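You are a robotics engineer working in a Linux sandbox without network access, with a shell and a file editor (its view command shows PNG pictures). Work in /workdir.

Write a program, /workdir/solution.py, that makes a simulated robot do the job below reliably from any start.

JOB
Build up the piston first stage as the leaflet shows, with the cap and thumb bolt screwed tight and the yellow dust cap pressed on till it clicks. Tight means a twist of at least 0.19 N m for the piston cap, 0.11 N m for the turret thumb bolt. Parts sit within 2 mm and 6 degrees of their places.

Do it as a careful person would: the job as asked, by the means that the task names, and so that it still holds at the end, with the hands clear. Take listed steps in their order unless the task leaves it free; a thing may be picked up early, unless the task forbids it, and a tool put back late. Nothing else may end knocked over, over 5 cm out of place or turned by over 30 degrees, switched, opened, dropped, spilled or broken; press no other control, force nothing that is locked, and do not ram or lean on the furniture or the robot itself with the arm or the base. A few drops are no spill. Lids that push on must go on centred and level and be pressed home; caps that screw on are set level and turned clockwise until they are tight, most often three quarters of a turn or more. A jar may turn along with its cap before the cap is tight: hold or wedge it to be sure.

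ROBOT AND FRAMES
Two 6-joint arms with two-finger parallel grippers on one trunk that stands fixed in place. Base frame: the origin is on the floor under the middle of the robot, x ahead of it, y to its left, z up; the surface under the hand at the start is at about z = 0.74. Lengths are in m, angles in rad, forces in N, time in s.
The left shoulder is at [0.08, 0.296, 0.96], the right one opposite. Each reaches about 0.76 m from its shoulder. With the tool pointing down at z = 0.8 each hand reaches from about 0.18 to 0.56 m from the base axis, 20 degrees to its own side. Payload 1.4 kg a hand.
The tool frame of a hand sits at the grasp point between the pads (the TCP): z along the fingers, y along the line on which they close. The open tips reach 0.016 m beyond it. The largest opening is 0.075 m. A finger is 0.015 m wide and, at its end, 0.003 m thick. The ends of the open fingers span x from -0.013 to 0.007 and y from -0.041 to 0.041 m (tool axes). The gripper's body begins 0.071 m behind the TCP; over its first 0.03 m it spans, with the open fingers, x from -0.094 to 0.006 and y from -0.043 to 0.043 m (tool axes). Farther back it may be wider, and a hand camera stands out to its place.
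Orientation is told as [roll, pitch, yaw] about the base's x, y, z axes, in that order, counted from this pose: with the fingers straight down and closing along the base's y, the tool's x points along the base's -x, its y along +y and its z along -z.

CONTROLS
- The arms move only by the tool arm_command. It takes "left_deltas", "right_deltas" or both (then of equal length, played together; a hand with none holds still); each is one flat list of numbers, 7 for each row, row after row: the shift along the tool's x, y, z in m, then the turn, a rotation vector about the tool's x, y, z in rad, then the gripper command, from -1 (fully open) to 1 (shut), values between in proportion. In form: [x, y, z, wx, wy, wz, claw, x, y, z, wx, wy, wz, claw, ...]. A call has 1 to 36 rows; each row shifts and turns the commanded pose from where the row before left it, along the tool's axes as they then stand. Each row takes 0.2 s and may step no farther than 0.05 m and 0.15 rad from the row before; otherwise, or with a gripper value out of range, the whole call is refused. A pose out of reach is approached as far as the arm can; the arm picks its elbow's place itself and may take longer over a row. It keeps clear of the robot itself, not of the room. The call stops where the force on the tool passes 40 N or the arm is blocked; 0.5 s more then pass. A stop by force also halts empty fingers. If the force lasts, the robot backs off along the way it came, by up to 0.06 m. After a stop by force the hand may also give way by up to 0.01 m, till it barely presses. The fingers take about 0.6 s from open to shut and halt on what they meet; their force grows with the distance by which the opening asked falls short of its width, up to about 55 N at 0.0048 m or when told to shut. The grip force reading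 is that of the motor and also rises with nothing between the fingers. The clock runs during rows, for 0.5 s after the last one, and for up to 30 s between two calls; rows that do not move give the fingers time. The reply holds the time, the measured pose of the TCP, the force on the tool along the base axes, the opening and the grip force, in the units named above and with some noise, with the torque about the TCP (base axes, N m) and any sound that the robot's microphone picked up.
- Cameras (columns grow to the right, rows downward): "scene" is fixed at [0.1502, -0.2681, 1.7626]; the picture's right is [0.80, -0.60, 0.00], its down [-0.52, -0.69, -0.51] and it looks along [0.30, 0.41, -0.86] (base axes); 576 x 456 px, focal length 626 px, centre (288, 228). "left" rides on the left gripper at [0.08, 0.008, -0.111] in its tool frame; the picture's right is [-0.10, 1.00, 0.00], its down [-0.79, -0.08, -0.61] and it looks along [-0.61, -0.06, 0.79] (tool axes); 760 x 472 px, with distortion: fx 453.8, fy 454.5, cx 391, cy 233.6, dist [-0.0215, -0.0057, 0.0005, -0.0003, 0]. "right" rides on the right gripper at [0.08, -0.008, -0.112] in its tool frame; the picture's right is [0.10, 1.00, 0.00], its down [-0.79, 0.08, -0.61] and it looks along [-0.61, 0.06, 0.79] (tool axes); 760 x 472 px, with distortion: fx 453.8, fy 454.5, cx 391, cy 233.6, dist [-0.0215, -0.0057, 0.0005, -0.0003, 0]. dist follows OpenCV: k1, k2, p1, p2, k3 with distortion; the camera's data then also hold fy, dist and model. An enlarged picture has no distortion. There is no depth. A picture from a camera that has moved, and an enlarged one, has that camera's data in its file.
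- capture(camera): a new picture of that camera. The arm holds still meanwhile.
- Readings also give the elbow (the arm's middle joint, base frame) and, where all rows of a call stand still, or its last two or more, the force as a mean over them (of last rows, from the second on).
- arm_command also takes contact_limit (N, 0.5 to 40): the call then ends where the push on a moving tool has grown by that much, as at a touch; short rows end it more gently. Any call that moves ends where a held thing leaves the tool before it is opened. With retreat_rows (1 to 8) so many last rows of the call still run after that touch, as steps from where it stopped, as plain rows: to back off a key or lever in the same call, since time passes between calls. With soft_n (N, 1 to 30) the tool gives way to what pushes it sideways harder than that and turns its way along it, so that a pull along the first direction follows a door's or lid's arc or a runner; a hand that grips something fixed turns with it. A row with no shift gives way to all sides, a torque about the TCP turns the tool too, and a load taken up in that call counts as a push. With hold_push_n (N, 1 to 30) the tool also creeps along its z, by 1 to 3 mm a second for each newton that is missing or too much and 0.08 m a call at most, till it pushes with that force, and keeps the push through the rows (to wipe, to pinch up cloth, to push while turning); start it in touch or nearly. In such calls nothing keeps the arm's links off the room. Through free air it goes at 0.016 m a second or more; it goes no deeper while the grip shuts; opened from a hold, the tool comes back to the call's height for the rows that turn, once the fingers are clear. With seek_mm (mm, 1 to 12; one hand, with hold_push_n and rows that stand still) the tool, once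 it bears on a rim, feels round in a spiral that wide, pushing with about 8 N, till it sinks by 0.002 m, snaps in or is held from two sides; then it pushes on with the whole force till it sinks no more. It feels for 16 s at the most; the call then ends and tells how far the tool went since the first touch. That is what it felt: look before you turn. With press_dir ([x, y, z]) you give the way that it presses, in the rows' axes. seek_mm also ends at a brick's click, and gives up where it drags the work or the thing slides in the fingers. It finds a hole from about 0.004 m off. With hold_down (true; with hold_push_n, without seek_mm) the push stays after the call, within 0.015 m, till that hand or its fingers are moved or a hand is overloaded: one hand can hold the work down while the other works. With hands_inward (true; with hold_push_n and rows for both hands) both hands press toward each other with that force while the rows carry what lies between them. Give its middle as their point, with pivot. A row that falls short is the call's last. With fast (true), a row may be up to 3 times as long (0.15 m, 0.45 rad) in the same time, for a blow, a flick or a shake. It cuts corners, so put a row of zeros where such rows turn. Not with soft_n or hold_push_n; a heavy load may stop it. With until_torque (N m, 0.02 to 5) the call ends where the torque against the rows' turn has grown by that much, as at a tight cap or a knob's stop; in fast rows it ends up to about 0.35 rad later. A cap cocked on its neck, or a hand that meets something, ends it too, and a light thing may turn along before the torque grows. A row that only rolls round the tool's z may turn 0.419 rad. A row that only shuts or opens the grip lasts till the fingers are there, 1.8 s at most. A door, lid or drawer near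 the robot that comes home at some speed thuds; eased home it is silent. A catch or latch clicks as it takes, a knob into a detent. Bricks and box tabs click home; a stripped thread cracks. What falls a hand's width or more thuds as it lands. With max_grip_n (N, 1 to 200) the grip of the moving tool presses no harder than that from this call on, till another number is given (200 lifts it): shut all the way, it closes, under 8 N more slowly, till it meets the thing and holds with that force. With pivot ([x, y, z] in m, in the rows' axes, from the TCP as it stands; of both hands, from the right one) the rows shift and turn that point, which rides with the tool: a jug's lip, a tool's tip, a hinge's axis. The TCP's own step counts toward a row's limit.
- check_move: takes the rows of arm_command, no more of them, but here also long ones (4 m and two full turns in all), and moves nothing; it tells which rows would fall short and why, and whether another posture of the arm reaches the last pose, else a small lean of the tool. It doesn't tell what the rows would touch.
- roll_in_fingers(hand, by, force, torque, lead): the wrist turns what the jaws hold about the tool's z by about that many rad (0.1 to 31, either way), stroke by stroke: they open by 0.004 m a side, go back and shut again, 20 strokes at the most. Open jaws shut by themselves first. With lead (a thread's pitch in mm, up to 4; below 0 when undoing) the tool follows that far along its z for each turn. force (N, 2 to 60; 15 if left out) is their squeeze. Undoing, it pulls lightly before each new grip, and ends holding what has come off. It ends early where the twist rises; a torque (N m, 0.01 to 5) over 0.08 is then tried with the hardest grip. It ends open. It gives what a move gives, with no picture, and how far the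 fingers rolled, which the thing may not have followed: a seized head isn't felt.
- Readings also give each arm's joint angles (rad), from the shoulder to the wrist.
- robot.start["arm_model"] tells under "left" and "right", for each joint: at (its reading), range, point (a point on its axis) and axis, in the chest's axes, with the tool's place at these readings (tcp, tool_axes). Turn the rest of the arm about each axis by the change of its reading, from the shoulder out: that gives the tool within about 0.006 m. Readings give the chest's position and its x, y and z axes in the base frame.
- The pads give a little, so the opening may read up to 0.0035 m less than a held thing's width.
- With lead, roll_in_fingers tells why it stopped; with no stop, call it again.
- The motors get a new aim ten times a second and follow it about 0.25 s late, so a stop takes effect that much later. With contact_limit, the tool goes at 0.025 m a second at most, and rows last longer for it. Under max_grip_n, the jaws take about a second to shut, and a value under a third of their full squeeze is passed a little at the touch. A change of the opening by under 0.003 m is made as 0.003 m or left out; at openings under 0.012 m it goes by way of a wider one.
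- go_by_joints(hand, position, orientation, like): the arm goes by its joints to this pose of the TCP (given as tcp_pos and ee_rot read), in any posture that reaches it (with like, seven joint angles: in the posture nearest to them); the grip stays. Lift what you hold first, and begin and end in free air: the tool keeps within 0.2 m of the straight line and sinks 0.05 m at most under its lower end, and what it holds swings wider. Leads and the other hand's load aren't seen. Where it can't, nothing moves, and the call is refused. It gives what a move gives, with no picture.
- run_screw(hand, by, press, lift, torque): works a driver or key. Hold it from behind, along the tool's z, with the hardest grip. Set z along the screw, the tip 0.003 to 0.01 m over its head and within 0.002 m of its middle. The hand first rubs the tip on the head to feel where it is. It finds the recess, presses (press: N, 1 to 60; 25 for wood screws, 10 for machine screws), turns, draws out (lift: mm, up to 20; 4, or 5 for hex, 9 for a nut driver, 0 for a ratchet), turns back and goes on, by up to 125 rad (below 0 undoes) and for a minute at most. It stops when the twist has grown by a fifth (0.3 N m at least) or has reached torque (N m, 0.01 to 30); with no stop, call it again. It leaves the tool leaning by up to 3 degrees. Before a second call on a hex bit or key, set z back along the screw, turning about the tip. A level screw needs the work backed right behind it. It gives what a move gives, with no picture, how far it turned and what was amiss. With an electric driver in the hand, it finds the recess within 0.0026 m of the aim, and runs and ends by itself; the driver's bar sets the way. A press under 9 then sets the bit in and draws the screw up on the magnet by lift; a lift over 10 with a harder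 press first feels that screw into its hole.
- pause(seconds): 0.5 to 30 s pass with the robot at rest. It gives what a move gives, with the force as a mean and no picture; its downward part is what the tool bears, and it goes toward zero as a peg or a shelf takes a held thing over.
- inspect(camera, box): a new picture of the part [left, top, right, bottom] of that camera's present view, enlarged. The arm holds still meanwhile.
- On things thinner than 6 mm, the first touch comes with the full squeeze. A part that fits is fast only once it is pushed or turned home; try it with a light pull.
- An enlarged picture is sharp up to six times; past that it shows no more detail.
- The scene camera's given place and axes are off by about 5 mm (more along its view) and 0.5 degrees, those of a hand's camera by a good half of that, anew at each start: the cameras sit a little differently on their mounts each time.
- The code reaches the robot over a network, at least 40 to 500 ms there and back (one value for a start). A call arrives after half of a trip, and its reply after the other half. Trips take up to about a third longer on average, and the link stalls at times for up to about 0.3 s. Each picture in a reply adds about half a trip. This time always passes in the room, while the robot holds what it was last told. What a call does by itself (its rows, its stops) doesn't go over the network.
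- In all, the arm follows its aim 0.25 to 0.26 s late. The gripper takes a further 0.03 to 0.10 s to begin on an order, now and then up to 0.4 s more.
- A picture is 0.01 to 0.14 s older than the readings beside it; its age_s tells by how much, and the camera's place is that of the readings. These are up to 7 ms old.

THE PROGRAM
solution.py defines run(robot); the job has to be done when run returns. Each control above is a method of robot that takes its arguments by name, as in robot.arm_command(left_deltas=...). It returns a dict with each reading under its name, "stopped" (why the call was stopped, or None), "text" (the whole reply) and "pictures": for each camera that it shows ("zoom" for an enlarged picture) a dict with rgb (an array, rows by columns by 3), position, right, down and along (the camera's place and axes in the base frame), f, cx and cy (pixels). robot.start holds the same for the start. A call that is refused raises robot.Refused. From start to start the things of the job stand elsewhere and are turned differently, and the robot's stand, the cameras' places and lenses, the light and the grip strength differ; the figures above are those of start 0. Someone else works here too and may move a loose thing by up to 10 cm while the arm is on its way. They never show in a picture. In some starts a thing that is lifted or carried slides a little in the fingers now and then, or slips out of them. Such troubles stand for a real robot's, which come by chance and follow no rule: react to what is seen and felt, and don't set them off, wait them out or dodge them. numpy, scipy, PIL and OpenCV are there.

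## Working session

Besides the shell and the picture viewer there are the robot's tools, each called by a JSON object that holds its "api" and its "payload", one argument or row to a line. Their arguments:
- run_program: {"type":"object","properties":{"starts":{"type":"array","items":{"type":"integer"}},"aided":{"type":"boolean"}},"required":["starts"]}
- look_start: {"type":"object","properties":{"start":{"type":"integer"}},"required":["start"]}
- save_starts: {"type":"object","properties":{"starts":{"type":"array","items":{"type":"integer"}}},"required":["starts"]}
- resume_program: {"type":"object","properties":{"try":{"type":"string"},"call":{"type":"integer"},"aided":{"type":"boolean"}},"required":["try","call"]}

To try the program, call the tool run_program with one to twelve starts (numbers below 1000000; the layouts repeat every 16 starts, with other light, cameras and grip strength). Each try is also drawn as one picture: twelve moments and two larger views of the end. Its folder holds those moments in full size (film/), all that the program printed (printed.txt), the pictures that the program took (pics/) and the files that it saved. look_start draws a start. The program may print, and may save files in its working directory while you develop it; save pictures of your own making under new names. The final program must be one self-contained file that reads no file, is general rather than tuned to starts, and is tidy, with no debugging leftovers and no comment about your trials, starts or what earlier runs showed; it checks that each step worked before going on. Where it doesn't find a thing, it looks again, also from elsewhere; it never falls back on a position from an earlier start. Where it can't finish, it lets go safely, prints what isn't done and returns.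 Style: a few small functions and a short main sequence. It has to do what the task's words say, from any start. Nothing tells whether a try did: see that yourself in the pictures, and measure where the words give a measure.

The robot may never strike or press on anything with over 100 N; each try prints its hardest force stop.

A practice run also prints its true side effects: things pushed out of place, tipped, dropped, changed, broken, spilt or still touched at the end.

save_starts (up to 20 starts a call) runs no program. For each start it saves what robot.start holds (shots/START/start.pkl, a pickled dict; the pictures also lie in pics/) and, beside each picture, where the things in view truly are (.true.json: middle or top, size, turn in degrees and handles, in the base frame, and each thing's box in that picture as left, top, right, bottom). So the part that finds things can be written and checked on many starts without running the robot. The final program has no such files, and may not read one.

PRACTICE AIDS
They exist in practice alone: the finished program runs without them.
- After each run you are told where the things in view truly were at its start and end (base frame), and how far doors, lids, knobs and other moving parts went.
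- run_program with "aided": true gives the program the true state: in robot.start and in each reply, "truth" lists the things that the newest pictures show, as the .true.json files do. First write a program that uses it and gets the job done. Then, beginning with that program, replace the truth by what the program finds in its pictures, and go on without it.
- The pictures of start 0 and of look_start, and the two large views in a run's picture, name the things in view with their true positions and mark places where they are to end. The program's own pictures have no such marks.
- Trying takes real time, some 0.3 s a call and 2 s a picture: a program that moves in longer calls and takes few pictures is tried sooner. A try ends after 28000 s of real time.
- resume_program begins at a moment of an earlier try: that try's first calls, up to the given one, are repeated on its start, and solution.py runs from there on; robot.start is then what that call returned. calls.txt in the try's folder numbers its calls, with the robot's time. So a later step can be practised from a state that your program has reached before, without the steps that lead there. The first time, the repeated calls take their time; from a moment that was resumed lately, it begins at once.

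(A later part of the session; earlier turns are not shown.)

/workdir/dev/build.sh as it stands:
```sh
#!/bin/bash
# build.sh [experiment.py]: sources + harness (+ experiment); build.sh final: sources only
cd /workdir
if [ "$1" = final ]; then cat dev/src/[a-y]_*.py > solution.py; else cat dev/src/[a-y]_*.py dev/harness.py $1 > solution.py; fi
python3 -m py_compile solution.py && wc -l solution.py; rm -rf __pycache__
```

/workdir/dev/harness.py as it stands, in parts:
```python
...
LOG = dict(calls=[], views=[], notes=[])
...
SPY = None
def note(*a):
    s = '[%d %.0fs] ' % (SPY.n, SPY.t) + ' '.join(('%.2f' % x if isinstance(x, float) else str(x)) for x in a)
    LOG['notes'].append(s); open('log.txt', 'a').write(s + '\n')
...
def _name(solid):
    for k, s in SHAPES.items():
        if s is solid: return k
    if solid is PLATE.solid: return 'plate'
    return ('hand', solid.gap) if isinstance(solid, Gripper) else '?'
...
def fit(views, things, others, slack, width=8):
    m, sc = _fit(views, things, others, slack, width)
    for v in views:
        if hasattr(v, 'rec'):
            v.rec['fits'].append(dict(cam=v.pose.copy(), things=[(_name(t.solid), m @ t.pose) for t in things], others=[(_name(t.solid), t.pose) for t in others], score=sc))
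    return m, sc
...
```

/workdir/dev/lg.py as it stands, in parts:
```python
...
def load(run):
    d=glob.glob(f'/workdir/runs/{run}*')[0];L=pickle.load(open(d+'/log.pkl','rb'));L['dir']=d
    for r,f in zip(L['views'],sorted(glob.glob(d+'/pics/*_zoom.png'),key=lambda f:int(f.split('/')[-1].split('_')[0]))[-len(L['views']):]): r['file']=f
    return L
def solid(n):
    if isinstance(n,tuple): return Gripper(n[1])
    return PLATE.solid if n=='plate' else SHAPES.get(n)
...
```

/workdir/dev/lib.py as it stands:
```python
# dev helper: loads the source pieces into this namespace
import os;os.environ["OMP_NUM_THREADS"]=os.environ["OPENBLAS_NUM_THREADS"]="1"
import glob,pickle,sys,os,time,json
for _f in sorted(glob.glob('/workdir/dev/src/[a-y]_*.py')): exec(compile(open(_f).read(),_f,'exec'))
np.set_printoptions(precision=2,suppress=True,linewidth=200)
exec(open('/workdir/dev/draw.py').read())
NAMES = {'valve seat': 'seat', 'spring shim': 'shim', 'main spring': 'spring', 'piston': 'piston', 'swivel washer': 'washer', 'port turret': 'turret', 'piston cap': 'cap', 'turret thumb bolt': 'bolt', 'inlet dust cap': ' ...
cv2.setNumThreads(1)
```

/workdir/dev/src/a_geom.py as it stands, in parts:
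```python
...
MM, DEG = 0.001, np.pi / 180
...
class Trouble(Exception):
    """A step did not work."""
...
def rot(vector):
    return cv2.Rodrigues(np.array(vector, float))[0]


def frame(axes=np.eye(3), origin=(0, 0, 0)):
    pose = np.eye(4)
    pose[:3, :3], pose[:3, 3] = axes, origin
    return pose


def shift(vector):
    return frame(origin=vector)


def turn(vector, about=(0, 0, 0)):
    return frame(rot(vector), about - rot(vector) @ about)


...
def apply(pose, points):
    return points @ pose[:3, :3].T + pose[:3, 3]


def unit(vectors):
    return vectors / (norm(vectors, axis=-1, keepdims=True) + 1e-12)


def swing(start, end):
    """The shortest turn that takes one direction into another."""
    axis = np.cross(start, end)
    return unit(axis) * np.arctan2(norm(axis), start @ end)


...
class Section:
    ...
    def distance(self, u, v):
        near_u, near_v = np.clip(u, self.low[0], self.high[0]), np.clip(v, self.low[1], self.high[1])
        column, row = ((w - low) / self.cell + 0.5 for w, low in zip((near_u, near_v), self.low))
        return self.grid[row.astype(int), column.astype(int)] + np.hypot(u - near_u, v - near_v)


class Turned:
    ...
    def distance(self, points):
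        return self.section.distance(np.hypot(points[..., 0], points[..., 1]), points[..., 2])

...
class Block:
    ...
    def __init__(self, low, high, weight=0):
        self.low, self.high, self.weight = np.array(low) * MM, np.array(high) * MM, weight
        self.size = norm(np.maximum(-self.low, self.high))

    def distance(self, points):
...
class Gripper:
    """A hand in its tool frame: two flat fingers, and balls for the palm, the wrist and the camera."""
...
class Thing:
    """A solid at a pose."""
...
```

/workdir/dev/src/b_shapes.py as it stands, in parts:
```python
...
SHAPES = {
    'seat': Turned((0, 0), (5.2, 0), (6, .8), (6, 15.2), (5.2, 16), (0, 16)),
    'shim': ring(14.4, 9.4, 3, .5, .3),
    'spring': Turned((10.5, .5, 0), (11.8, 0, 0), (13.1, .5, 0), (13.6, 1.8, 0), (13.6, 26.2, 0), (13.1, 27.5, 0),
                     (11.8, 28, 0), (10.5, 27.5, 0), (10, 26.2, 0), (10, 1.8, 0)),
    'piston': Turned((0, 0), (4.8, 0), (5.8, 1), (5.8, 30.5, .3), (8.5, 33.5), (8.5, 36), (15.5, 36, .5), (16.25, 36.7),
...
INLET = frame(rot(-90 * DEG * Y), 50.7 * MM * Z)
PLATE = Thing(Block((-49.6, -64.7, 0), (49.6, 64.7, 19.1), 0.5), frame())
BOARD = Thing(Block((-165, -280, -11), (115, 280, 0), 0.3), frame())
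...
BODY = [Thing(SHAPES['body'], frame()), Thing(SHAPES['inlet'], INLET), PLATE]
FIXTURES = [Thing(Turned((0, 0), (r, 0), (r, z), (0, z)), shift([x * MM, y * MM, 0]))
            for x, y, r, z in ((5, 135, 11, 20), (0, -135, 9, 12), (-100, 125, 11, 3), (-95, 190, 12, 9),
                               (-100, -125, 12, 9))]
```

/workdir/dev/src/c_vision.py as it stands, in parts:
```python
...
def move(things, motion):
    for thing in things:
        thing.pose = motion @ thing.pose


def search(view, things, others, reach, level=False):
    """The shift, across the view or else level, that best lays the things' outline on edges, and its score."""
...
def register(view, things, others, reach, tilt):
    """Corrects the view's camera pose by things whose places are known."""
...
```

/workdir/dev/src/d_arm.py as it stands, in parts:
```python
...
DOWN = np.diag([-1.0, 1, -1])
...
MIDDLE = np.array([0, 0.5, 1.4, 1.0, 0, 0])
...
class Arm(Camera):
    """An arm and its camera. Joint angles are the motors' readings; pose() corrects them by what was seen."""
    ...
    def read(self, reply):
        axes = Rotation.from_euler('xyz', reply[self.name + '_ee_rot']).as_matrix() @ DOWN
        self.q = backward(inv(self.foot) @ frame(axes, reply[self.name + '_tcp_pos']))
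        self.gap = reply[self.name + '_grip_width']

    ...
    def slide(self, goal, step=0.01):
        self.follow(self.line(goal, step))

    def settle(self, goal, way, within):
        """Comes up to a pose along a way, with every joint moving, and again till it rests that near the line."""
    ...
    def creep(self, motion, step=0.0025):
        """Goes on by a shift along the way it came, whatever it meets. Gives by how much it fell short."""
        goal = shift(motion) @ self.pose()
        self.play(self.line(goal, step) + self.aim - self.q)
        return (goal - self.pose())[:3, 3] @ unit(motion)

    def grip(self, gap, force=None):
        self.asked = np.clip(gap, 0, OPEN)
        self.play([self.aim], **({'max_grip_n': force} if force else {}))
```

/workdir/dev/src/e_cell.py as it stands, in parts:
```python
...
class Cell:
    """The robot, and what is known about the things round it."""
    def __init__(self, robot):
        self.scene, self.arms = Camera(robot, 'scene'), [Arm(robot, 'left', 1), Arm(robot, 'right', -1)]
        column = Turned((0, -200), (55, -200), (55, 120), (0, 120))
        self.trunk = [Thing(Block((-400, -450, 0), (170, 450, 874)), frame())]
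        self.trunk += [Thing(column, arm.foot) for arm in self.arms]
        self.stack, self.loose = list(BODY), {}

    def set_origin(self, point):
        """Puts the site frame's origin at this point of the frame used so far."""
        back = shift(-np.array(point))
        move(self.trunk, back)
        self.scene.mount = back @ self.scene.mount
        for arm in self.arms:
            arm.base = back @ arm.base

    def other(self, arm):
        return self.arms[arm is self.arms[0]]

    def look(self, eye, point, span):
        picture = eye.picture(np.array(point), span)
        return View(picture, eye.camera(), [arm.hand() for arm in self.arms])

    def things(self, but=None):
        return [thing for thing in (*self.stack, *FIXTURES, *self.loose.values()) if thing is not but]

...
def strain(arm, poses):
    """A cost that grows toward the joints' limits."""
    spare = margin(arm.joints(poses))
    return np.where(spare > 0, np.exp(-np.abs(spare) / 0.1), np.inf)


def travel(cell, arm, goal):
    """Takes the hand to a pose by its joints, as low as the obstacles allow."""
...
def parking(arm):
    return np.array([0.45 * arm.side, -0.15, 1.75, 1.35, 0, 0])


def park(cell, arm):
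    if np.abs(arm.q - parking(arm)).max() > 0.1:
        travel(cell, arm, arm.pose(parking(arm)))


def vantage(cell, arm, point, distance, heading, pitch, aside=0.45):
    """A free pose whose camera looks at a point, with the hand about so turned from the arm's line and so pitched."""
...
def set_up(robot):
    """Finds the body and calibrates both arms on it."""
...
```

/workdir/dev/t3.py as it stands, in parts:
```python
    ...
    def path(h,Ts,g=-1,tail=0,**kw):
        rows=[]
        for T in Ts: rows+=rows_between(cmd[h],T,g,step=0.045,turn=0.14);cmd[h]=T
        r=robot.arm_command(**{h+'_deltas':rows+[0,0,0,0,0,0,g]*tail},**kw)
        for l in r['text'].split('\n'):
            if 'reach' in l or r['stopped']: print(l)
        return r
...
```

```bash
cd /workdir; cat > dev/src/f_plan.py <<'EOF'
# ---------------------------------------------------------------- parts and grasps

SPINS = np.array([turn(angle * Z) for angle in np.arange(0, 360, 15) * DEG])
FLIP = turn(np.pi * Y)


class Part:
    """A loose part. All lengths are given in mm.

    levels: where along the axis of its place it meets the stack, where it is let go and where it is home.
    grips: for each, its height on the part, the radius there, how far the finger tips reach beyond it, and a cost.
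    """

    def __init__(self, name, squeeze, levels, grips, two_ended=False, lying=90, axis=frame()):
        self.name, self.solid, self.squeeze, self.axis = name, SHAPES[name], squeeze, axis
        self.two_ended, self.tilts = two_ended, np.array([0, lying, 180]) * DEG
        self.entry, self.free, self.home = np.array(levels) * MM
        self.middle, self.gap = self.solid.height / 2 * Z, 2 * self.solid.radius + 0.017
        grasps = [(shift(height * MM * Z) @ frame(rot(-lean * Y) @ DOWN)
                   @ shift(-MM * np.array([1 + 2.5 * np.sin(lean), 0, 15.5 - depth])), 2 * radius * MM, cost)
                  for height, radius, depth, cost in grips for lean in np.arange(-180, 180, 7.5) * DEG]
        self.grasps, self.widths, self.costs = map(np.array, zip(*grasps))
        rims = np.array([apply(inv(grasp), self.solid.rims) for grasp in self.grasps])
        self.costs = self.costs + [0 if Gripper(width + 0.002).distance(points).min() > 0 else np.inf
                                   for points, width in zip(rims, self.widths)]

    def at(self, level):
        return self.axis @ shift(level * Z)


PARTS = [
    Part('seat', 12, (86, 80, 50), [(13, 6, 4, 0)], two_ended=True),
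    Part('shim', 12, (86, 81.5, 78), [(1.5, 14.4, 3.5, 0), (3, 14.4, 2.5, 1)], two_ended=True, lying=0),
    Part('spring', 15, (86, 81, 81), [(18, 13.6, 7, 0)], two_ended=True),
    Part('piston', 25, (86, 73, 73), [(40.5, 16.25, 5, 0), (20, 5.8, 5, 0.3)], lying=74),
    Part('cap', 40, (118, 76, 69), [(45, 21.3, 10, 0), (33, 21.3, 10, 0)]),
    Part('washer', 12, (151, 130, 126), [(1.5, 17, 3.5, 0), (3, 17, 2.5, 1)], two_ended=True, lying=0),
    Part('turret', 25, (151, 129, 129), [(13, 18.5, 6, 0)]),
    Part('bolt', 20, (151, 147, 140), [(18, 12.9, 5, 0)]),
    Part('dust', 15, (52.7, 45, 39.4), [(13, 14.2, 5, 0)], axis=INLET),
]


def holds(cell, arm, part, pose, away):
    """For each grasp of the part at a pose, and each spin about its axis: the hand's pose and a cost."""
    poses = pose @ SPINS[:, None] @ part.grasps
    costs = strain(arm, poses) + strain(arm, shift(away) @ poses) + part.costs
    probes = Gripper(part.gap).probes()
    costs[(poses[..., 2, :3] @ probes[:, :3].T + poses[..., 2, 3:] - probes[:, 3]).min(-1) < -0.012] = np.inf
    left = np.isfinite(costs)
    room = cell.room(arm, poses[left], probes, but=cell.loose.get(part))
    costs[left] += np.where(room > -0.0005, np.exp(-room / 0.003), np.inf)
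    return poses, costs


EOF
cat > /tmp/a.py <<'EOF'
import sys;sys.path.insert(0,'/workdir/dev')
from lib import *
exec(open('/workdir/dev/fake.py').read())
for s in range(16):
    cell,B=fake_cell(s);print('--',s,B)
    for part in PARTS:
        t=time.time();out=''
        if part not in cell.loose: print('  missing',part.name);cell.stack.append(Thing(part.solid,part.at(part.home)));continue
        for arm in cell.arms:
            _,a=holds(cell,arm,part,cell.loose[part].pose,.04*Z)
            _,b=holds(cell,arm,part,part.at(part.free),part.axis[:3,2]*(part.entry+.02-part.free))
            c=a.min(0)+b.min(0);k=c.argmin()
            def rng(x):
                ok=np.isfinite(x.min(0)[:48]);L=np.arange(-180,180,7.5)[ok];return '%4.0f..%4.0f'%(L.min(),L.max()) if len(L) else '    --    '
            out+=' | %s pick %s place %s best %5.2f lean %4.0f'%(arm.name[0],rng(a),rng(b),c[k],-180+7.5*(k%48))
        if part.name in sys.argv[1:]: print('  %-7s'%part.name,out,'%.2fs'%(time.time()-t))
        del cell.loose[part];cell.stack.append(Thing(part.solid,part.at(part.home)))
EOF
cat > dev/fake.py <<'EOF'
def truth_of(s):
    T={}
    for c in ('left','right','scene'):
        d=json.load(open(f'/workdir/shots/{s}/pics/000_{c}.true.json'))
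        T.update({t['name']:t for t in (d if isinstance(d,list) else d['things'])})
    return T
def truth_pose(part,t,B):
    yaw,tilt=t['yaw']*DEG,t.get('tilt',0)*DEG
    return frame(rot(yaw*Z)@rot(tilt*Y),np.array(t['centre'])-B)@shift(-part.middle)
class FakeRobot:
    def __init__(s,n): s.start=pickle.load(open(f'/workdir/shots/{n}/start.pkl','rb'))
BODIES=[(.53,.07)]
def fake_cell(s):
    cell=Cell(FakeRobot(s));T=truth_of(s)
    B=np.array(T['first stage job board']['centre'])+[.025,0,0];B[2]=.751
    cell.set_origin(B)
    for a in cell.arms: a.q=a.aim=parking(a)
    P={p.name:p for p in PARTS}
    for n,t in T.items():
        if NAMES.get(n) in P: cell.loose[P[NAMES[n]]]=Thing(P[NAMES[n]].solid,truth_pose(P[NAMES[n]],t,B))
    return cell,B
EOF
python3 /tmp/a.py cap dust bolt
```

```text
-- 0 [0.53 0.07 0.75]
  cap      | l pick   75.. 150 place  -82..  90 best  0.07 lean   82 | r pick     --     place   45..  90 best   inf lean -180 0.08s
  bolt     | l pick   30..  52 place  -82..  90 best  0.10 lean   45 | r pick     --     place   45..  98 best   inf lean -180 0.04s
  dust     | l pick     --     place  -98..  68 best   inf lean -180 | r pick   30..  52 place  -98..  82 best  1.14 lean   52 0.05s
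-- 1 [ 0.38 -0.08  0.75]
  cap      | l pick -128.. -90 place  -82..  90 best   inf lean -180 | r pick -128.. 142 place  -82..  82 best   inf lean -180 0.16s
  bolt     | l pick     --     place  -82..  90 best   inf lean -180 | r pick  -38..  52 place  -82..  90 best  0.09 lean   52 0.08s
  dust     | l pick  -22..  52 place  -98..  98 best   inf lean -180 | r pick  -30..  52 place  -98..  82 best   inf lean -180 0.10s
-- 2 [ 0.43 -0.03  0.75]
  cap      | l pick   60.. 142 place  -75..  90 best  0.08 lean   82 | r pick  120.. 142 place  -82..  90 best   inf lean -180 0.13s
  bolt     | l pick   38..  52 place  -82..  90 best  0.13 lean   45 | r pick  -38..  52 place  -82..  90 best  0.10 lean   52 0.08s
  dust     | l pick   38..  52 place  -98..  90 best   inf lean -180 | r pick  -30..  52 place  -98.. -22 best  0.16 lean  -30 0.07s
-- 3 [0.53 0.02 0.75]
  cap      | l pick  -60.. -45 place  -60..  90 best  1.97 lean  -45 | r pick     --     place  -68..  90 best   inf lean -180 0.07s
  bolt     | l pick  -38..  52 place  -60..  98 best  0.09 lean   52 | r pick   52..  52 place  -68..  98 best  0.33 lean   52 0.05s
  dust     | l pick  -38..  52 place  -98..  75 best  0.25 lean  -38 | r pick  -38..  52 place  -98..  75 best  0.15 lean  -30 0.07s
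-- 4 [ 0.43 -0.03  0.75]
  cap      | l pick -112..  75 place  -75..  90 best  0.12 lean  -52 | r pick   68.. 142 place  -82..  90 best  0.11 lean   82 0.14s
  bolt     | l pick  -38..  52 place  -82..  90 best  0.09 lean   52 | r pick   45..  52 place  -82..  90 best  0.18 lean   52 0.07s
  dust     | l pick  -30..  52 place  -98..  90 best  1.56 lean  -30 | r pick  -38..  52 place  -98.. -22 best  0.15 lean  -38 0.07s
-- 5 [0.43 0.07 0.75]
  cap      | l pick -128.. 112 place  -75..  82 best  0.10 lean   68 | r pick  105.. 150 place  -60..  90 best   inf lean -180 0.14s
  bolt     | l pick  -38..  52 place  -75..  90 best  0.09 lean   52 | r pick  -38..  52 place  -60..  90 best  0.14 lean   52 0.08s
  dust     | l pick   30..  52 place  -98.. -22 best   inf lean -180 | r pick  -38..  52 place  -98..  90 best  0.15 lean  -30 0.07s
-- 6 [ 0.48 -0.03  0.75]
  cap      | l pick  112.. 142 place  -82..  90 best   inf lean -180 | r pick     --     place  -82..  90 best   inf lean -180 0.10s
  bolt     | l pick   38..  52 place  -82..  98 best  0.09 lean   52 | r pick  -38..  52 place  -82..  90 best  0.12 lean   45 0.07s
  dust     | l pick  -38..  52 place  -98..  82 best  0.16 lean  -30 | r pick  -38..  52 place  -98..  52 best  0.14 lean  -38 0.09s
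-- 7 [ 0.43 -0.08  0.75]
  cap      | l pick -120.. 142 place  -60..  90 best  0.07 lean   82 | r pick   75.. 142 place  -75..  82 best  0.15 lean   82 0.15s
  bolt     | l pick   52..  52 place  -60..  90 best  0.64 lean   52 | r pick  -38..  52 place  -75..  90 best  0.10 lean   52 0.07s
  dust     | l pick   22..  52 place  -98..  90 best   inf lean -180 | r pick  -22..  52 place  -98..  68 best  1.51 lean  -22 0.06s
-- 8 [ 0.43 -0.08  0.75]
  cap      | l pick -120.. 128 place  -60..  90 best  0.07 lean   75 | r pick  120.. 135 place  -75..  82 best   inf lean -180 0.12s
  bolt     | l pick   52..  52 place  -60..  90 best  0.15 lean   52 | r pick  -38..  52 place  -75..  90 best  0.14 lean  -38 0.07s
  dust     | l pick  -30..  52 place  -98..  90 best  0.26 lean  -30 | r pick  -30..  52 place  -98..  68 best  0.16 lean  -30 0.10sTraceback (most recent call last):
  File "/tmp/a.py", line 5, in <module>
    cell,B=fake_cell(s);print('--',s,B)
           ~~~~~~~~~^^^
  File "<string>", line 15, in fake_cell
KeyError: 'first stage job board'
```

```bash
cd /workdir; cat >> dev/src/f_plan.py <<'EOF'
def resting(part, tilt, heading, middle):
    """The pose of the part, so tilted toward a heading, lowered onto what lies under its middle."""
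    pose = frame(rot(heading * Z) @ rot(tilt * Y), (*middle[:2], 0)) @ shift(-part.middle)
    rims = apply(pose, part.solid.rims)
    ground = np.full(len(rims), -0.011)
    for thing in (BOARD, PLATE, *FIXTURES):
        under = thing.distance(rims * [1, 1, 0] + (thing.solid.height - MM) * Z) < 0
        ground[under] = np.maximum(ground[under], thing.solid.height)
    return shift((ground - rims[:, 2]).max() * Z) @ pose


def free_spots(cell, part):
    """The most open places on the board."""
    grid = np.mgrid[-0.125:0.07:0.01, -0.24:0.241:0.01, 0.002:0.003].reshape(3, -1).T
    room = np.min([np.minimum(thing.distance(grid), thing.distance(grid + 0.04 * Z))
                   for thing in cell.things(but=cell.loose.get(part))], axis=0)
    room = np.minimum(room, 0.01 - np.maximum(BOARD.solid.low - grid, grid - BOARD.solid.high)[:, :2].max(1))
    spots = []
    while room.max() > part.solid.size / 2 + 0.004 and len(spots) < 5:
        spots.append(grid[room.argmax()])
        room[norm(grid - spots[-1], axis=1) < 0.1] = 0
    return spots


@dataclass
class Transfer:
    """One arm takes the part by a grasp and brings it to a pose on the board, or to its place if that is None."""
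    cost: float
    arm: Arm
    grasp: int
    source: np.ndarray
    target: np.ndarray = None


def plan(cell, part):
    """The first transfer of the cheapest way to the part's place, with up to two rests on the board."""
    def table(pose, away=0.04 * Z):
        return np.array([holds(cell, arm, part, pose, away)[1].min(0) for arm in cell.arms])

    def best(costs, target=None):
        end, arm, grasp = np.unravel_index(costs.argmin(), costs.shape)
        return Transfer(costs.min(), cell.arms[arm], grasp, ends[end], target)

    pose = cell.loose[part].pose
    ends = [pose, pose @ shift(2 * part.middle) @ FLIP][:1 + part.two_ended]
    start = np.array([table(end) for end in ends]) + cell.shunned.get(part, 0)
    goal = table(part.at(part.free), part.axis[:3, 2] * (part.entry + 0.02 - part.free))
    options = [best(start + goal)]
    if options[0].cost < 1.2:
        return options[0]
    rests = [(tilt, heading, spot) for spot in free_spots(cell, part) for tilt in set(part.tilts[:2])
             for heading in np.arange(0, 360 if tilt else 1, 45) * DEG]
    tables = np.array([table(resting(part, *rest)) for rest in rests]) + 0.6
    last = (tables + goal).min((1, 2))
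    onward = np.minimum(last, ((tables[:, None] + tables).min((2, 3)) + last).min(1))
    for (tilt, heading, spot), costs, rest in zip(rests, tables, onward):
        options.append(best(start + costs + rest, resting(part, tilt, heading, spot)))
        if tilt and pose[2, 2] < -0.5:
            early = resting(part, tilt + 22 * DEG, heading, spot)
            options.append(best(start + table(early) + rest + 1.5, early))
    choice = min(options, key=lambda option: option.cost)
    if np.isinf(choice.cost):
        raise Trouble(f'no way to take hold of the {part.name}')
    return choice


def best_hold(cell, arm, part, grasp, pose, away):
    """The hand's pose, seen from the part, with the spin that suits this pose of the part best."""
    poses, costs = holds(cell, arm, part, pose, away)
    if np.isinf(costs[:, grasp].min()):
        raise Trouble(f'the {arm.name} hand has no room with the {part.name}')
    return inv(pose) @ poses[costs[:, grasp].argmin(), grasp]


EOF
cat > dev/src/h_work.py <<'EOF'
# ---------------------------------------------------------------- taking and placing

def onto(pose, target):
    """The least motion that lays a pose's origin and axis on the target's."""
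    return shift((target - pose)[:3, 3]) @ turn(swing(pose[:3, 2], target[:3, 2]), pose[:3, 3])


def recheck(cell, arm, part, reach):
    """Looks whether a loose part lies where it is thought to, and corrects its pose."""
    thing = cell.loose[part]
    view = cell.look(arm, apply(thing.pose, part.middle), 1.3 * part.solid.size + 2.5 * reach)
    if refine(view, part, thing, cell.things(but=thing), reach) < 0.3:
        raise Trouble(f'the {part.name} is not where it was')


def pick(cell, part, transfer):
    arm, thing = transfer.arm, cell.loose[part]
    thing.pose = transfer.source
    hold = best_hold(cell, arm, part, transfer.grasp, thing.pose, 0.04 * Z)
    closing = (thing.pose @ hold)[:3, 1]
    up = unit(Z - closing * closing[2])
    arm.grip(part.gap)
    travel(cell, arm, shift(0.04 * up) @ thing.pose @ hold)
    recheck(cell, arm, part, 0.016)
    for _ in range(3):
        goal = thing.pose @ hold
        arm.settle(shift(0.014 * up) @ goal, -up, 0.001)
        recheck(cell, arm, part, 0.005)
        if norm((thing.pose @ hold - goal)[:3, 3]) < 0.0012:
            break
    arm.creep((thing.pose @ hold - arm.pose())[:3, 3] @ up * up, 0.004)
    arm.grip(0, part.squeeze)
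    arm.load = Thing(part.solid, inv(hold))
    del cell.loose[part]
    arm.slide(shift(0.04 * Z) @ arm.pose())
    if not -0.004 < arm.gap - part.widths[transfer.grasp] < 0.003:
        raise Trouble(f'the {part.name} is not in the fingers')


def let_go(arm, part):
    """Opens the fingers and draws them up clear of the part."""
    arm.grip(part.gap)
    arm.load = None
    arm.slide(shift(0.035 * Z) @ arm.pose())


def set_down(cell, part, transfer):
    arm = transfer.arm
    goal = transfer.target @ best_hold(cell, arm, part, transfer.grasp, transfer.target, 0.04 * Z)
    travel(cell, arm, shift(0.03 * Z) @ goal)
    arm.settle(shift(0.01 * Z) @ goal, -Z, 0.003)
    arm.creep((goal[2, 3] - arm.pose()[2, 3] - 0.003) * Z)
    cell.loose[part] = Thing(part.solid, arm.pose() @ arm.load.pose)
    let_go(arm, part)


def watch(cell, arm, part):
    """The true pose of the part in this arm's hand, by both hand cameras."""
    held = Thing(part.solid, arm.pose() @ arm.load.pose)
    point, views = held.pose[:3, 3] - 0.015 * part.axis[:3, 2], []
    for eye in (arm, cell.other(arm)):
        views.append(cell.look(eye, point, 0.13))
        if register(views[-1], cell.stack, [held], 0.008, 0.012) < 0.25:
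            raise Trouble(f'the {eye.name} camera does not see the body')
        if eye is arm:
            hand = views[0].pose @ inv(arm.mount)
            held.pose = hand @ arm.load.pose
    move([held], search(views[0], [held], cell.stack, 0.005)[0])
    for width in (10, 4):
        motion, score = fit(views, [held], cell.stack, [0.004] * 3 + [0.1] * 3, width)
        move([held], motion)
    if score < 0.3:
        raise Trouble(f'the {part.name} is not seen in the fingers')
    arm.load.pose = inv(hand) @ held.pose
    return held.pose


def line_up(cell, arm, part, pose, level, within):
    """Brings the held part onto the axis of its place, at that level. Gives its pose there."""
    for _ in range(5):
        arm.settle(onto(pose, part.at(level)) @ arm.pose(), -part.axis[:3, 2], within)
        pose = watch(cell, arm, part)
        off = inv(part.at(level)) @ pose
        if norm(off[:2, 3]) < within and abs(off[2, 3]) < 0.002 and norm(off[:2, 2]) < 0.02:
            break
    return pose


def insert(cell, part, transfer):
    """Brings the held part into its place, as far as the level at which it is let go."""
    arm, out = transfer.arm, part.axis[:3, 2]
    hold = best_hold(cell, arm, part, transfer.grasp, part.at(part.free), out * (part.entry + 0.02 - part.free))
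    travel(cell, arm, part.at(part.entry + 0.016) @ hold)
    travel(cell, cell.other(arm), vantage(cell, cell.other(arm), part.at(part.entry)[:3, 3], 0.3, 0, 0.3))
    pose = watch(cell, arm, part)
    for _ in range(4):
        pose = line_up(cell, arm, part, pose, part.entry + 0.003, 0.0005)
        for level in (max(part.entry - 0.005, part.free - 0.001), part.free - 0.001):
            arm.creep((part.at(level) - pose)[:3, 3] @ out * out)
            pose = watch(cell, arm, part)
            if (pose - part.at(level))[:3, 3] @ out > 0.003:
                break
        else:
            return pose
    raise Trouble(f'the {part.name} does not go in')


EOF
cat > dev/src/g_find.py <<'EOF'
# ---------------------------------------------------------------- finding the loose parts

def refine(view, part, thing, others, reach):
    """Fits a loose part's pose to a view. Gives the share of its outline that is found."""
    move([thing], search(view, [thing], others, reach, level=True)[0])
    steady = np.abs(np.arccos(np.clip(thing.pose[2, 2], -1, 1)) - part.tilts).min() < 5 * DEG
    for width in (8, 3):
        motion, score = fit([view], [thing], others, [0.004, 0.004, 0.002] + [0.005 if steady else 0.1] * 2 + [0.2], width)
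        move([thing], motion)
    return score


EOF
python3 - <<'EOF'
p='/workdir/dev/src/a_geom.py';s=open(p).read()
s=s.replace("        self.size = norm(np.maximum(-self.low, self.high))\n","        self.size, self.height = norm(np.maximum(-self.low, self.high)), self.high[2]\n")
open(p,'w').write(s)
p='/workdir/dev/src/e_cell.py';s=open(p).read()
s=s.replace("self.stack, self.loose = list(BODY), {}","self.stack, self.loose, self.shunned = list(BODY), {}, {}")
open(p,'w').write(s)
p='/workdir/dev/fake.py';s=open(p).read()
s=s.replace("B=np.array(T['first stage job board']['centre'])+[.025,0,0];B[2]=.751","B=np.array(T['first stage job board']['centre'])+[.025,0,0] if 'first stage job board' in T else np.array(T['first stage body']['centre']);B[2]=.751")
open(p,'w').write(s)
EOF
cat > /tmp/a.py <<'EOF'
import sys;sys.path.insert(0,'/workdir/dev')
from lib import *
exec(open('/workdir/dev/fake.py').read())
for s in range(16):
    cell,B=fake_cell(s);out=''
    for part in PARTS:
        t=time.time()
        if part in cell.loose:
            out+=' | '+part.name
            for k in range(4):
                try: tr=plan(cell,part)
                except Trouble as e: out+=' FAIL';break
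                out+=' %s%d:%.1f'%(tr.arm.name[0],-180+7.5*(tr.grasp%48),tr.cost)
                if tr.target is None: break
                ti=np.arccos(tr.target[2,2]);hd=np.arctan2(tr.target[1,2],tr.target[0,2])
                cell.loose[part].pose=resting(part,part.tilts[1] if ti>.1 else 0,hd,apply(tr.target,part.middle))
            del cell.loose[part]
        cell.stack.append(Thing(part.solid,part.at(part.home)))
    print(s,B[:2],out)
EOF
time python3 /tmp/a.py
```

```text
0 [0.53 0.07]  | seat r45:0.5 | shim l52:0.4 | spring l52:0.0 | piston r60:0.0 | cap l82:0.1 | washer l52:0.5 | turret r52:0.2 | bolt l45:0.1 | dust r52:1.1
1 [ 0.38 -0.08]  | seat r22:0.2 | shim r0:0.3 | spring r7:0.1 | piston r-30:0.0 | cap l-112:1.4 l75:0.1 | washer r0:0.4 | turret r52:0.2 | bolt r52:0.1 | dust l52:1.9 l-82:0.2
2 [ 0.43 -0.03]  | seat l52:0.3 | shim l22:0.4 | spring l52:0.1 | piston l-127:2.8 l75:0.1 | cap l82:0.1 | washer r15:0.4 | turret r52:0.2 | bolt r52:0.1 | dust r-30:0.2
3 [0.53 0.02]  | seat l45:0.3 | shim l52:0.4 | spring l75:0.6 | piston r52:0.0 | cap l-45:2.0 | washer l52:0.5 | turret r52:0.2 | bolt l52:0.1 | dust r-30:0.1
4 [ 0.43 -0.03]  | seat r52:0.3 | shim l22:0.4 | spring r52:0.0 | piston l45:0.0 | cap r82:0.1 | washer r15:0.4 | turret l30:0.2 | bolt l52:0.1 | dust r-37:0.1
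5 [0.43 0.07]  | seat l7:0.2 | shim l0:0.3 | spring r45:0.1 | piston l-45:0.0 | cap l67:0.1 | washer l15:0.4 | turret r52:0.2 | bolt l52:0.1 | dust r-30:0.2
6 [ 0.48 -0.03]  | seat l45:0.3 | shim r52:0.4 | spring l82:0.4 | piston r60:0.0 | cap l135:1.3 l82:0.1 | washer l52:0.5 | turret r45:0.2 | bolt l52:0.1 | dust r-37:0.1
7 [ 0.43 -0.08]  | seat l45:0.3 | shim r15:0.3 | spring l52:0.0 | piston l52:0.0 | cap l82:0.1 | washer r15:0.4 | turret l52:0.2 | bolt r52:0.1 | dust r-22:1.5
8 [ 0.43 -0.08]  | seat r52:0.3 | shim r15:0.3 | spring l45:0.1 | piston l52:0.0 | cap l75:0.1 | washer r15:0.4 | turret l52:0.2 | bolt r-37:0.1 | dust r-30:0.2Traceback (most recent call last):
  File "/tmp/a.py", line 5, in <module>
    cell,B=fake_cell(s);out=''
           ~~~~~~~~~^^^
  File "<string>", line 15, in fake_cell
KeyError: 'first stage body'

real	0m21.456s
user	0m21.311s
sys	0m0.085s
```

```bash
cd /workdir; python3 - <<'EOF'
p='/workdir/dev/src/f_plan.py';s=open(p).read()
s=s.replace("costs = strain(arm, poses) + strain(arm, shift(away) @ poses) + part.costs","costs = strain(arm, poses) + strain(arm, shift(away) @ poses) + part.costs + 0.6 * (1 + poses[..., 2, 2])")
s=s.replace("options[0].cost < 1.2","options[0].cost < 1.5")
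open(p,'w').write(s)
p='/workdir/dev/fake.py';s=open(p).read()
s=s.replace("    return T\n","    T.update({k:v for k,v in EXTRA.get(s,{}).items() if k not in T})\n    return T\nEXTRA={}\n")
open(p,'w').write(s)
EOF
cat >> dev/harness.py <<'EOF'

NAMES = {'valve seat': 'seat', 'spring shim': 'shim', 'main spring': 'spring', 'piston': 'piston', 'swivel washer': 'washer', 'port turret': 'turret', 'piston cap': 'cap', 'turret thumb bolt': 'bolt', 'inlet dust cap': 'dust', 'first stage body': 'body'}
PART = {p.name: p for p in PARTS}
def true_B():
    B = np.array(SPY.truth['first stage job board']['centre']) + [.025, 0, 0]; B[2] = .751; return B
def true_pose(name):
    t = [v for k, v in SPY.truth.items() if NAMES.get(k) == name][0]
    return frame(rot(t['yaw'] * DEG * Z) @ rot(t.get('tilt', 0) * DEG * Y), np.array(t['centre']) - true_B()) @ shift(-PART[name].middle)
def tell(name):
    for k, t in SPY.truth.items():
        if NAMES.get(k) == name: note('TRUE', name, (np.array(t['centre']) - true_B()) * 1000, 'tilt', t.get('tilt'), 'yaw', t['yaw'], 'z', np.array(t.get('foot_top_z', 0)) * 1000 - 751)
def checkpoint(cell, tag):
    st = dict(n=SPY.n, truth=SPY.truth, trunk=[t.pose for t in cell.trunk], stack=[(_name(t.solid), t.pose) for t in cell.stack], loose={p.name: t.pose for p, t in cell.loose.items()},
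              lens={e.name: e.lens for e in (cell.scene, *cell.arms)}, scene=cell.scene.mount,
              arms=[{k: (v if k != 'load' or v is None else (_name(v.solid), v.pose)) for k, v in a.__dict__.items() if k not in ('robot', 'lens')} for a in cell.arms])
    pickle.dump(st, open(f'ck_{tag}.pkl', 'wb')); note('CHECKPOINT', tag)
def restore(robot, path):
    st = pickle.load(open(path, 'rb')); robot.truth.update(st['truth']); robot.n = st['n']
    robot.start = dict(robot.start); robot.start['pictures'] = st['lens']
    rd = Arm.read; Arm.read = lambda s, r: setattr(s, 'q', MIDDLE); cell = Cell(robot); Arm.read = rd
    for t, p in zip(cell.trunk, st['trunk']): t.pose = p
    cell.stack = list(BODY) + [Thing(SHAPES[n], p) for n, p in st['stack'][3:]]; cell.loose = {PART[n]: Thing(SHAPES[n], p) for n, p in st['loose'].items()}
    cell.scene.mount = st['scene']
    for a, d in zip(cell.arms, st['arms']):
        a.__dict__.update(d)
        if a.load: a.load = Thing(SHAPES[a.load[0]], a.load[1])
    return cell
def traced(name, fmt):
    f = globals()[name]
    def g(*a, **k):
        r = f(*a, **k); note(name, *fmt(r, *a)); return r
    globals()[name] = g
def _off(part, pose):
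    o = inv(part.axis) @ pose; return 'xyz', o[:3, 3] * 1000, 'tilt', o[:2, 2] / DEG
def _scores(k): return np.array([v['fits'][-1]['score'] for v in LOG['views'][-k:] if v['fits']])
traced('watch', lambda r, cell, arm, part: (*_off(part, r), 'load', arm.load.pose[:3, 3] * 1000, 'sc', np.array([f['score'] for v in LOG['views'][-2:] for f in v['fits'][1::2]])[:3]))
traced('recheck', lambda r, cell, arm, part, reach: (part.name, apply(cell.loose[part].pose, part.middle) * 1000, cell.loose[part].pose[:3, 2], _scores(1)))
traced('plan', lambda r, cell, part: (part.name, r.arm.name, 'lean', -180 + 7.5 * (r.grasp % 48), 'grip', r.grasp // 48, 'cost', r.cost, None if r.target is None else (r.target[:3, 3] * 1000, r.target[:3, 2])))
traced('pick', lambda r, cell, part, tr: ('gap', tr.arm.gap * 1000, 'of', part.widths[tr.grasp] * 1000))
_settle, _creep = Arm.settle, Arm.creep
def _s(self, goal, way, within):
    n = SPY.n; _settle(self, goal, way, within); note('  settle', SPY.n - n, (self.pose() - goal)[:3, 3] * 1000, 'sag', np.round(self.sag * 1000).astype(int))
def _c(self, motion, *a):
    p = self.pose(); r = _creep(self, motion, *a); note('  creep', motion * 1000, 'went', (self.pose() - p)[:3, 3] * 1000); return r
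Arm.settle, Arm.creep = _s, _c
EOF
cat > dev/e3.py <<'EOF'
def experiment(robot):
    cell = set_up(robot)
    note('origin err', (inv(cell.arms[0].base)[:3, 3] - true_B()) * 1000)
    for a in cell.arms: note(a.name, a.errors * 1000, len(a.sightings))
    cell.look(cell.scene, (0, 0, 0), 1)
    for p in PARTS: cell.loose[p] = Thing(p.solid, true_pose(p.name))
    checkpoint(cell, 'setup')
    for part in PARTS[:5]:
        while True:
            tr = plan(cell, part); tell(part.name); pick(cell, part, tr)
            if tr.target is None: break
            set_down(cell, part, tr); park(cell, tr.arm)
        checkpoint(cell, 'held_' + part.name)
        pose = insert(cell, part, tr)
        tell(part.name); let_go(tr.arm, part)
        cell.look(cell.other(tr.arm), pose[:3, 3], 0.1); cell.look(tr.arm, pose[:3, 3], 0.1); tell(part.name)
        cell.stack.append(Thing(part.solid, part.at(part.home)))
        for a in cell.arms: park(cell, a)
        checkpoint(cell, part.name)
EOF
dev/build.sh dev/e3.py
```

```text
1051 solution.py
```

{"api": "run_program", "payload": {
  "starts": [7],
  "aided": true
}}

```text
start 7: the program ran to its end; ended at 688 s after 427 calls; force stops 0; side effects: fs cap is still touched; picture: runs/012_start7/film.png
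truly, at the start (base frame, m): valve seat middle [0.487, 0.225, 0.748], turned 144.0 degrees; spring shim middle [0.335, 0.11, 0.761], turned -90.0 degrees; main spring middle [0.524, 0.07, 0.765], turned 10.0 degrees; piston middle [0.53, 0.183, 0.773], turned -156.0 degrees; swivel washer middle [0.33, -0.205, 0.761], turned -90.0 degrees; port turret middle [0.343, -0.117, 0.762], turned 24.0 degrees; piston cap middle [0.329, -0.002, 0.772], turned 28.0 degrees; turret thumb bolt middle [0.379, -0.303, 0.763], turned -116.0 degrees; inlet dust cap middle [0.527, -0.004, 0.761], turned -144.0 degrees; first stage body middle [0.43, -0.08, 0.794], turned -90.0 degrees; first stage job board middle [0.405, -0.08, 0.755], turned -90.0 degrees; first stage leaflet middle [0.695, -0.035, 0.873], turned -95.0 degrees
truly, at the end (base frame, m): spring shim middle [0.431, -0.08, 0.83], turned -121.0 degrees; main spring middle [0.43, -0.08, 0.846], turned -27.0 degrees; piston middle [0.43, -0.08, 0.847], turned 148.0 degrees; swivel washer middle [0.33, -0.205, 0.761], turned -90.0 degrees; port turret middle [0.343, -0.117, 0.762], turned 24.0 degrees; piston cap middle [0.428, -0.076, 0.916], turned 114.0 degrees; inlet dust cap middle [0.527, -0.004, 0.761], turned -144.0 degrees; first stage body middle [0.43, -0.08, 0.794], turned -90.0 degrees; first stage job board middle [0.405, -0.08, 0.755], turned -90.0 degrees; first stage leaflet middle [0.695, -0.035, 0.873], turned -95.0 degrees
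EXC ution.py", line 900, in watch
    raise Trouble(f'the {part.name} is not seen in the fingers')
<run_path>.Trouble: the cap is not seen in the fingers
```

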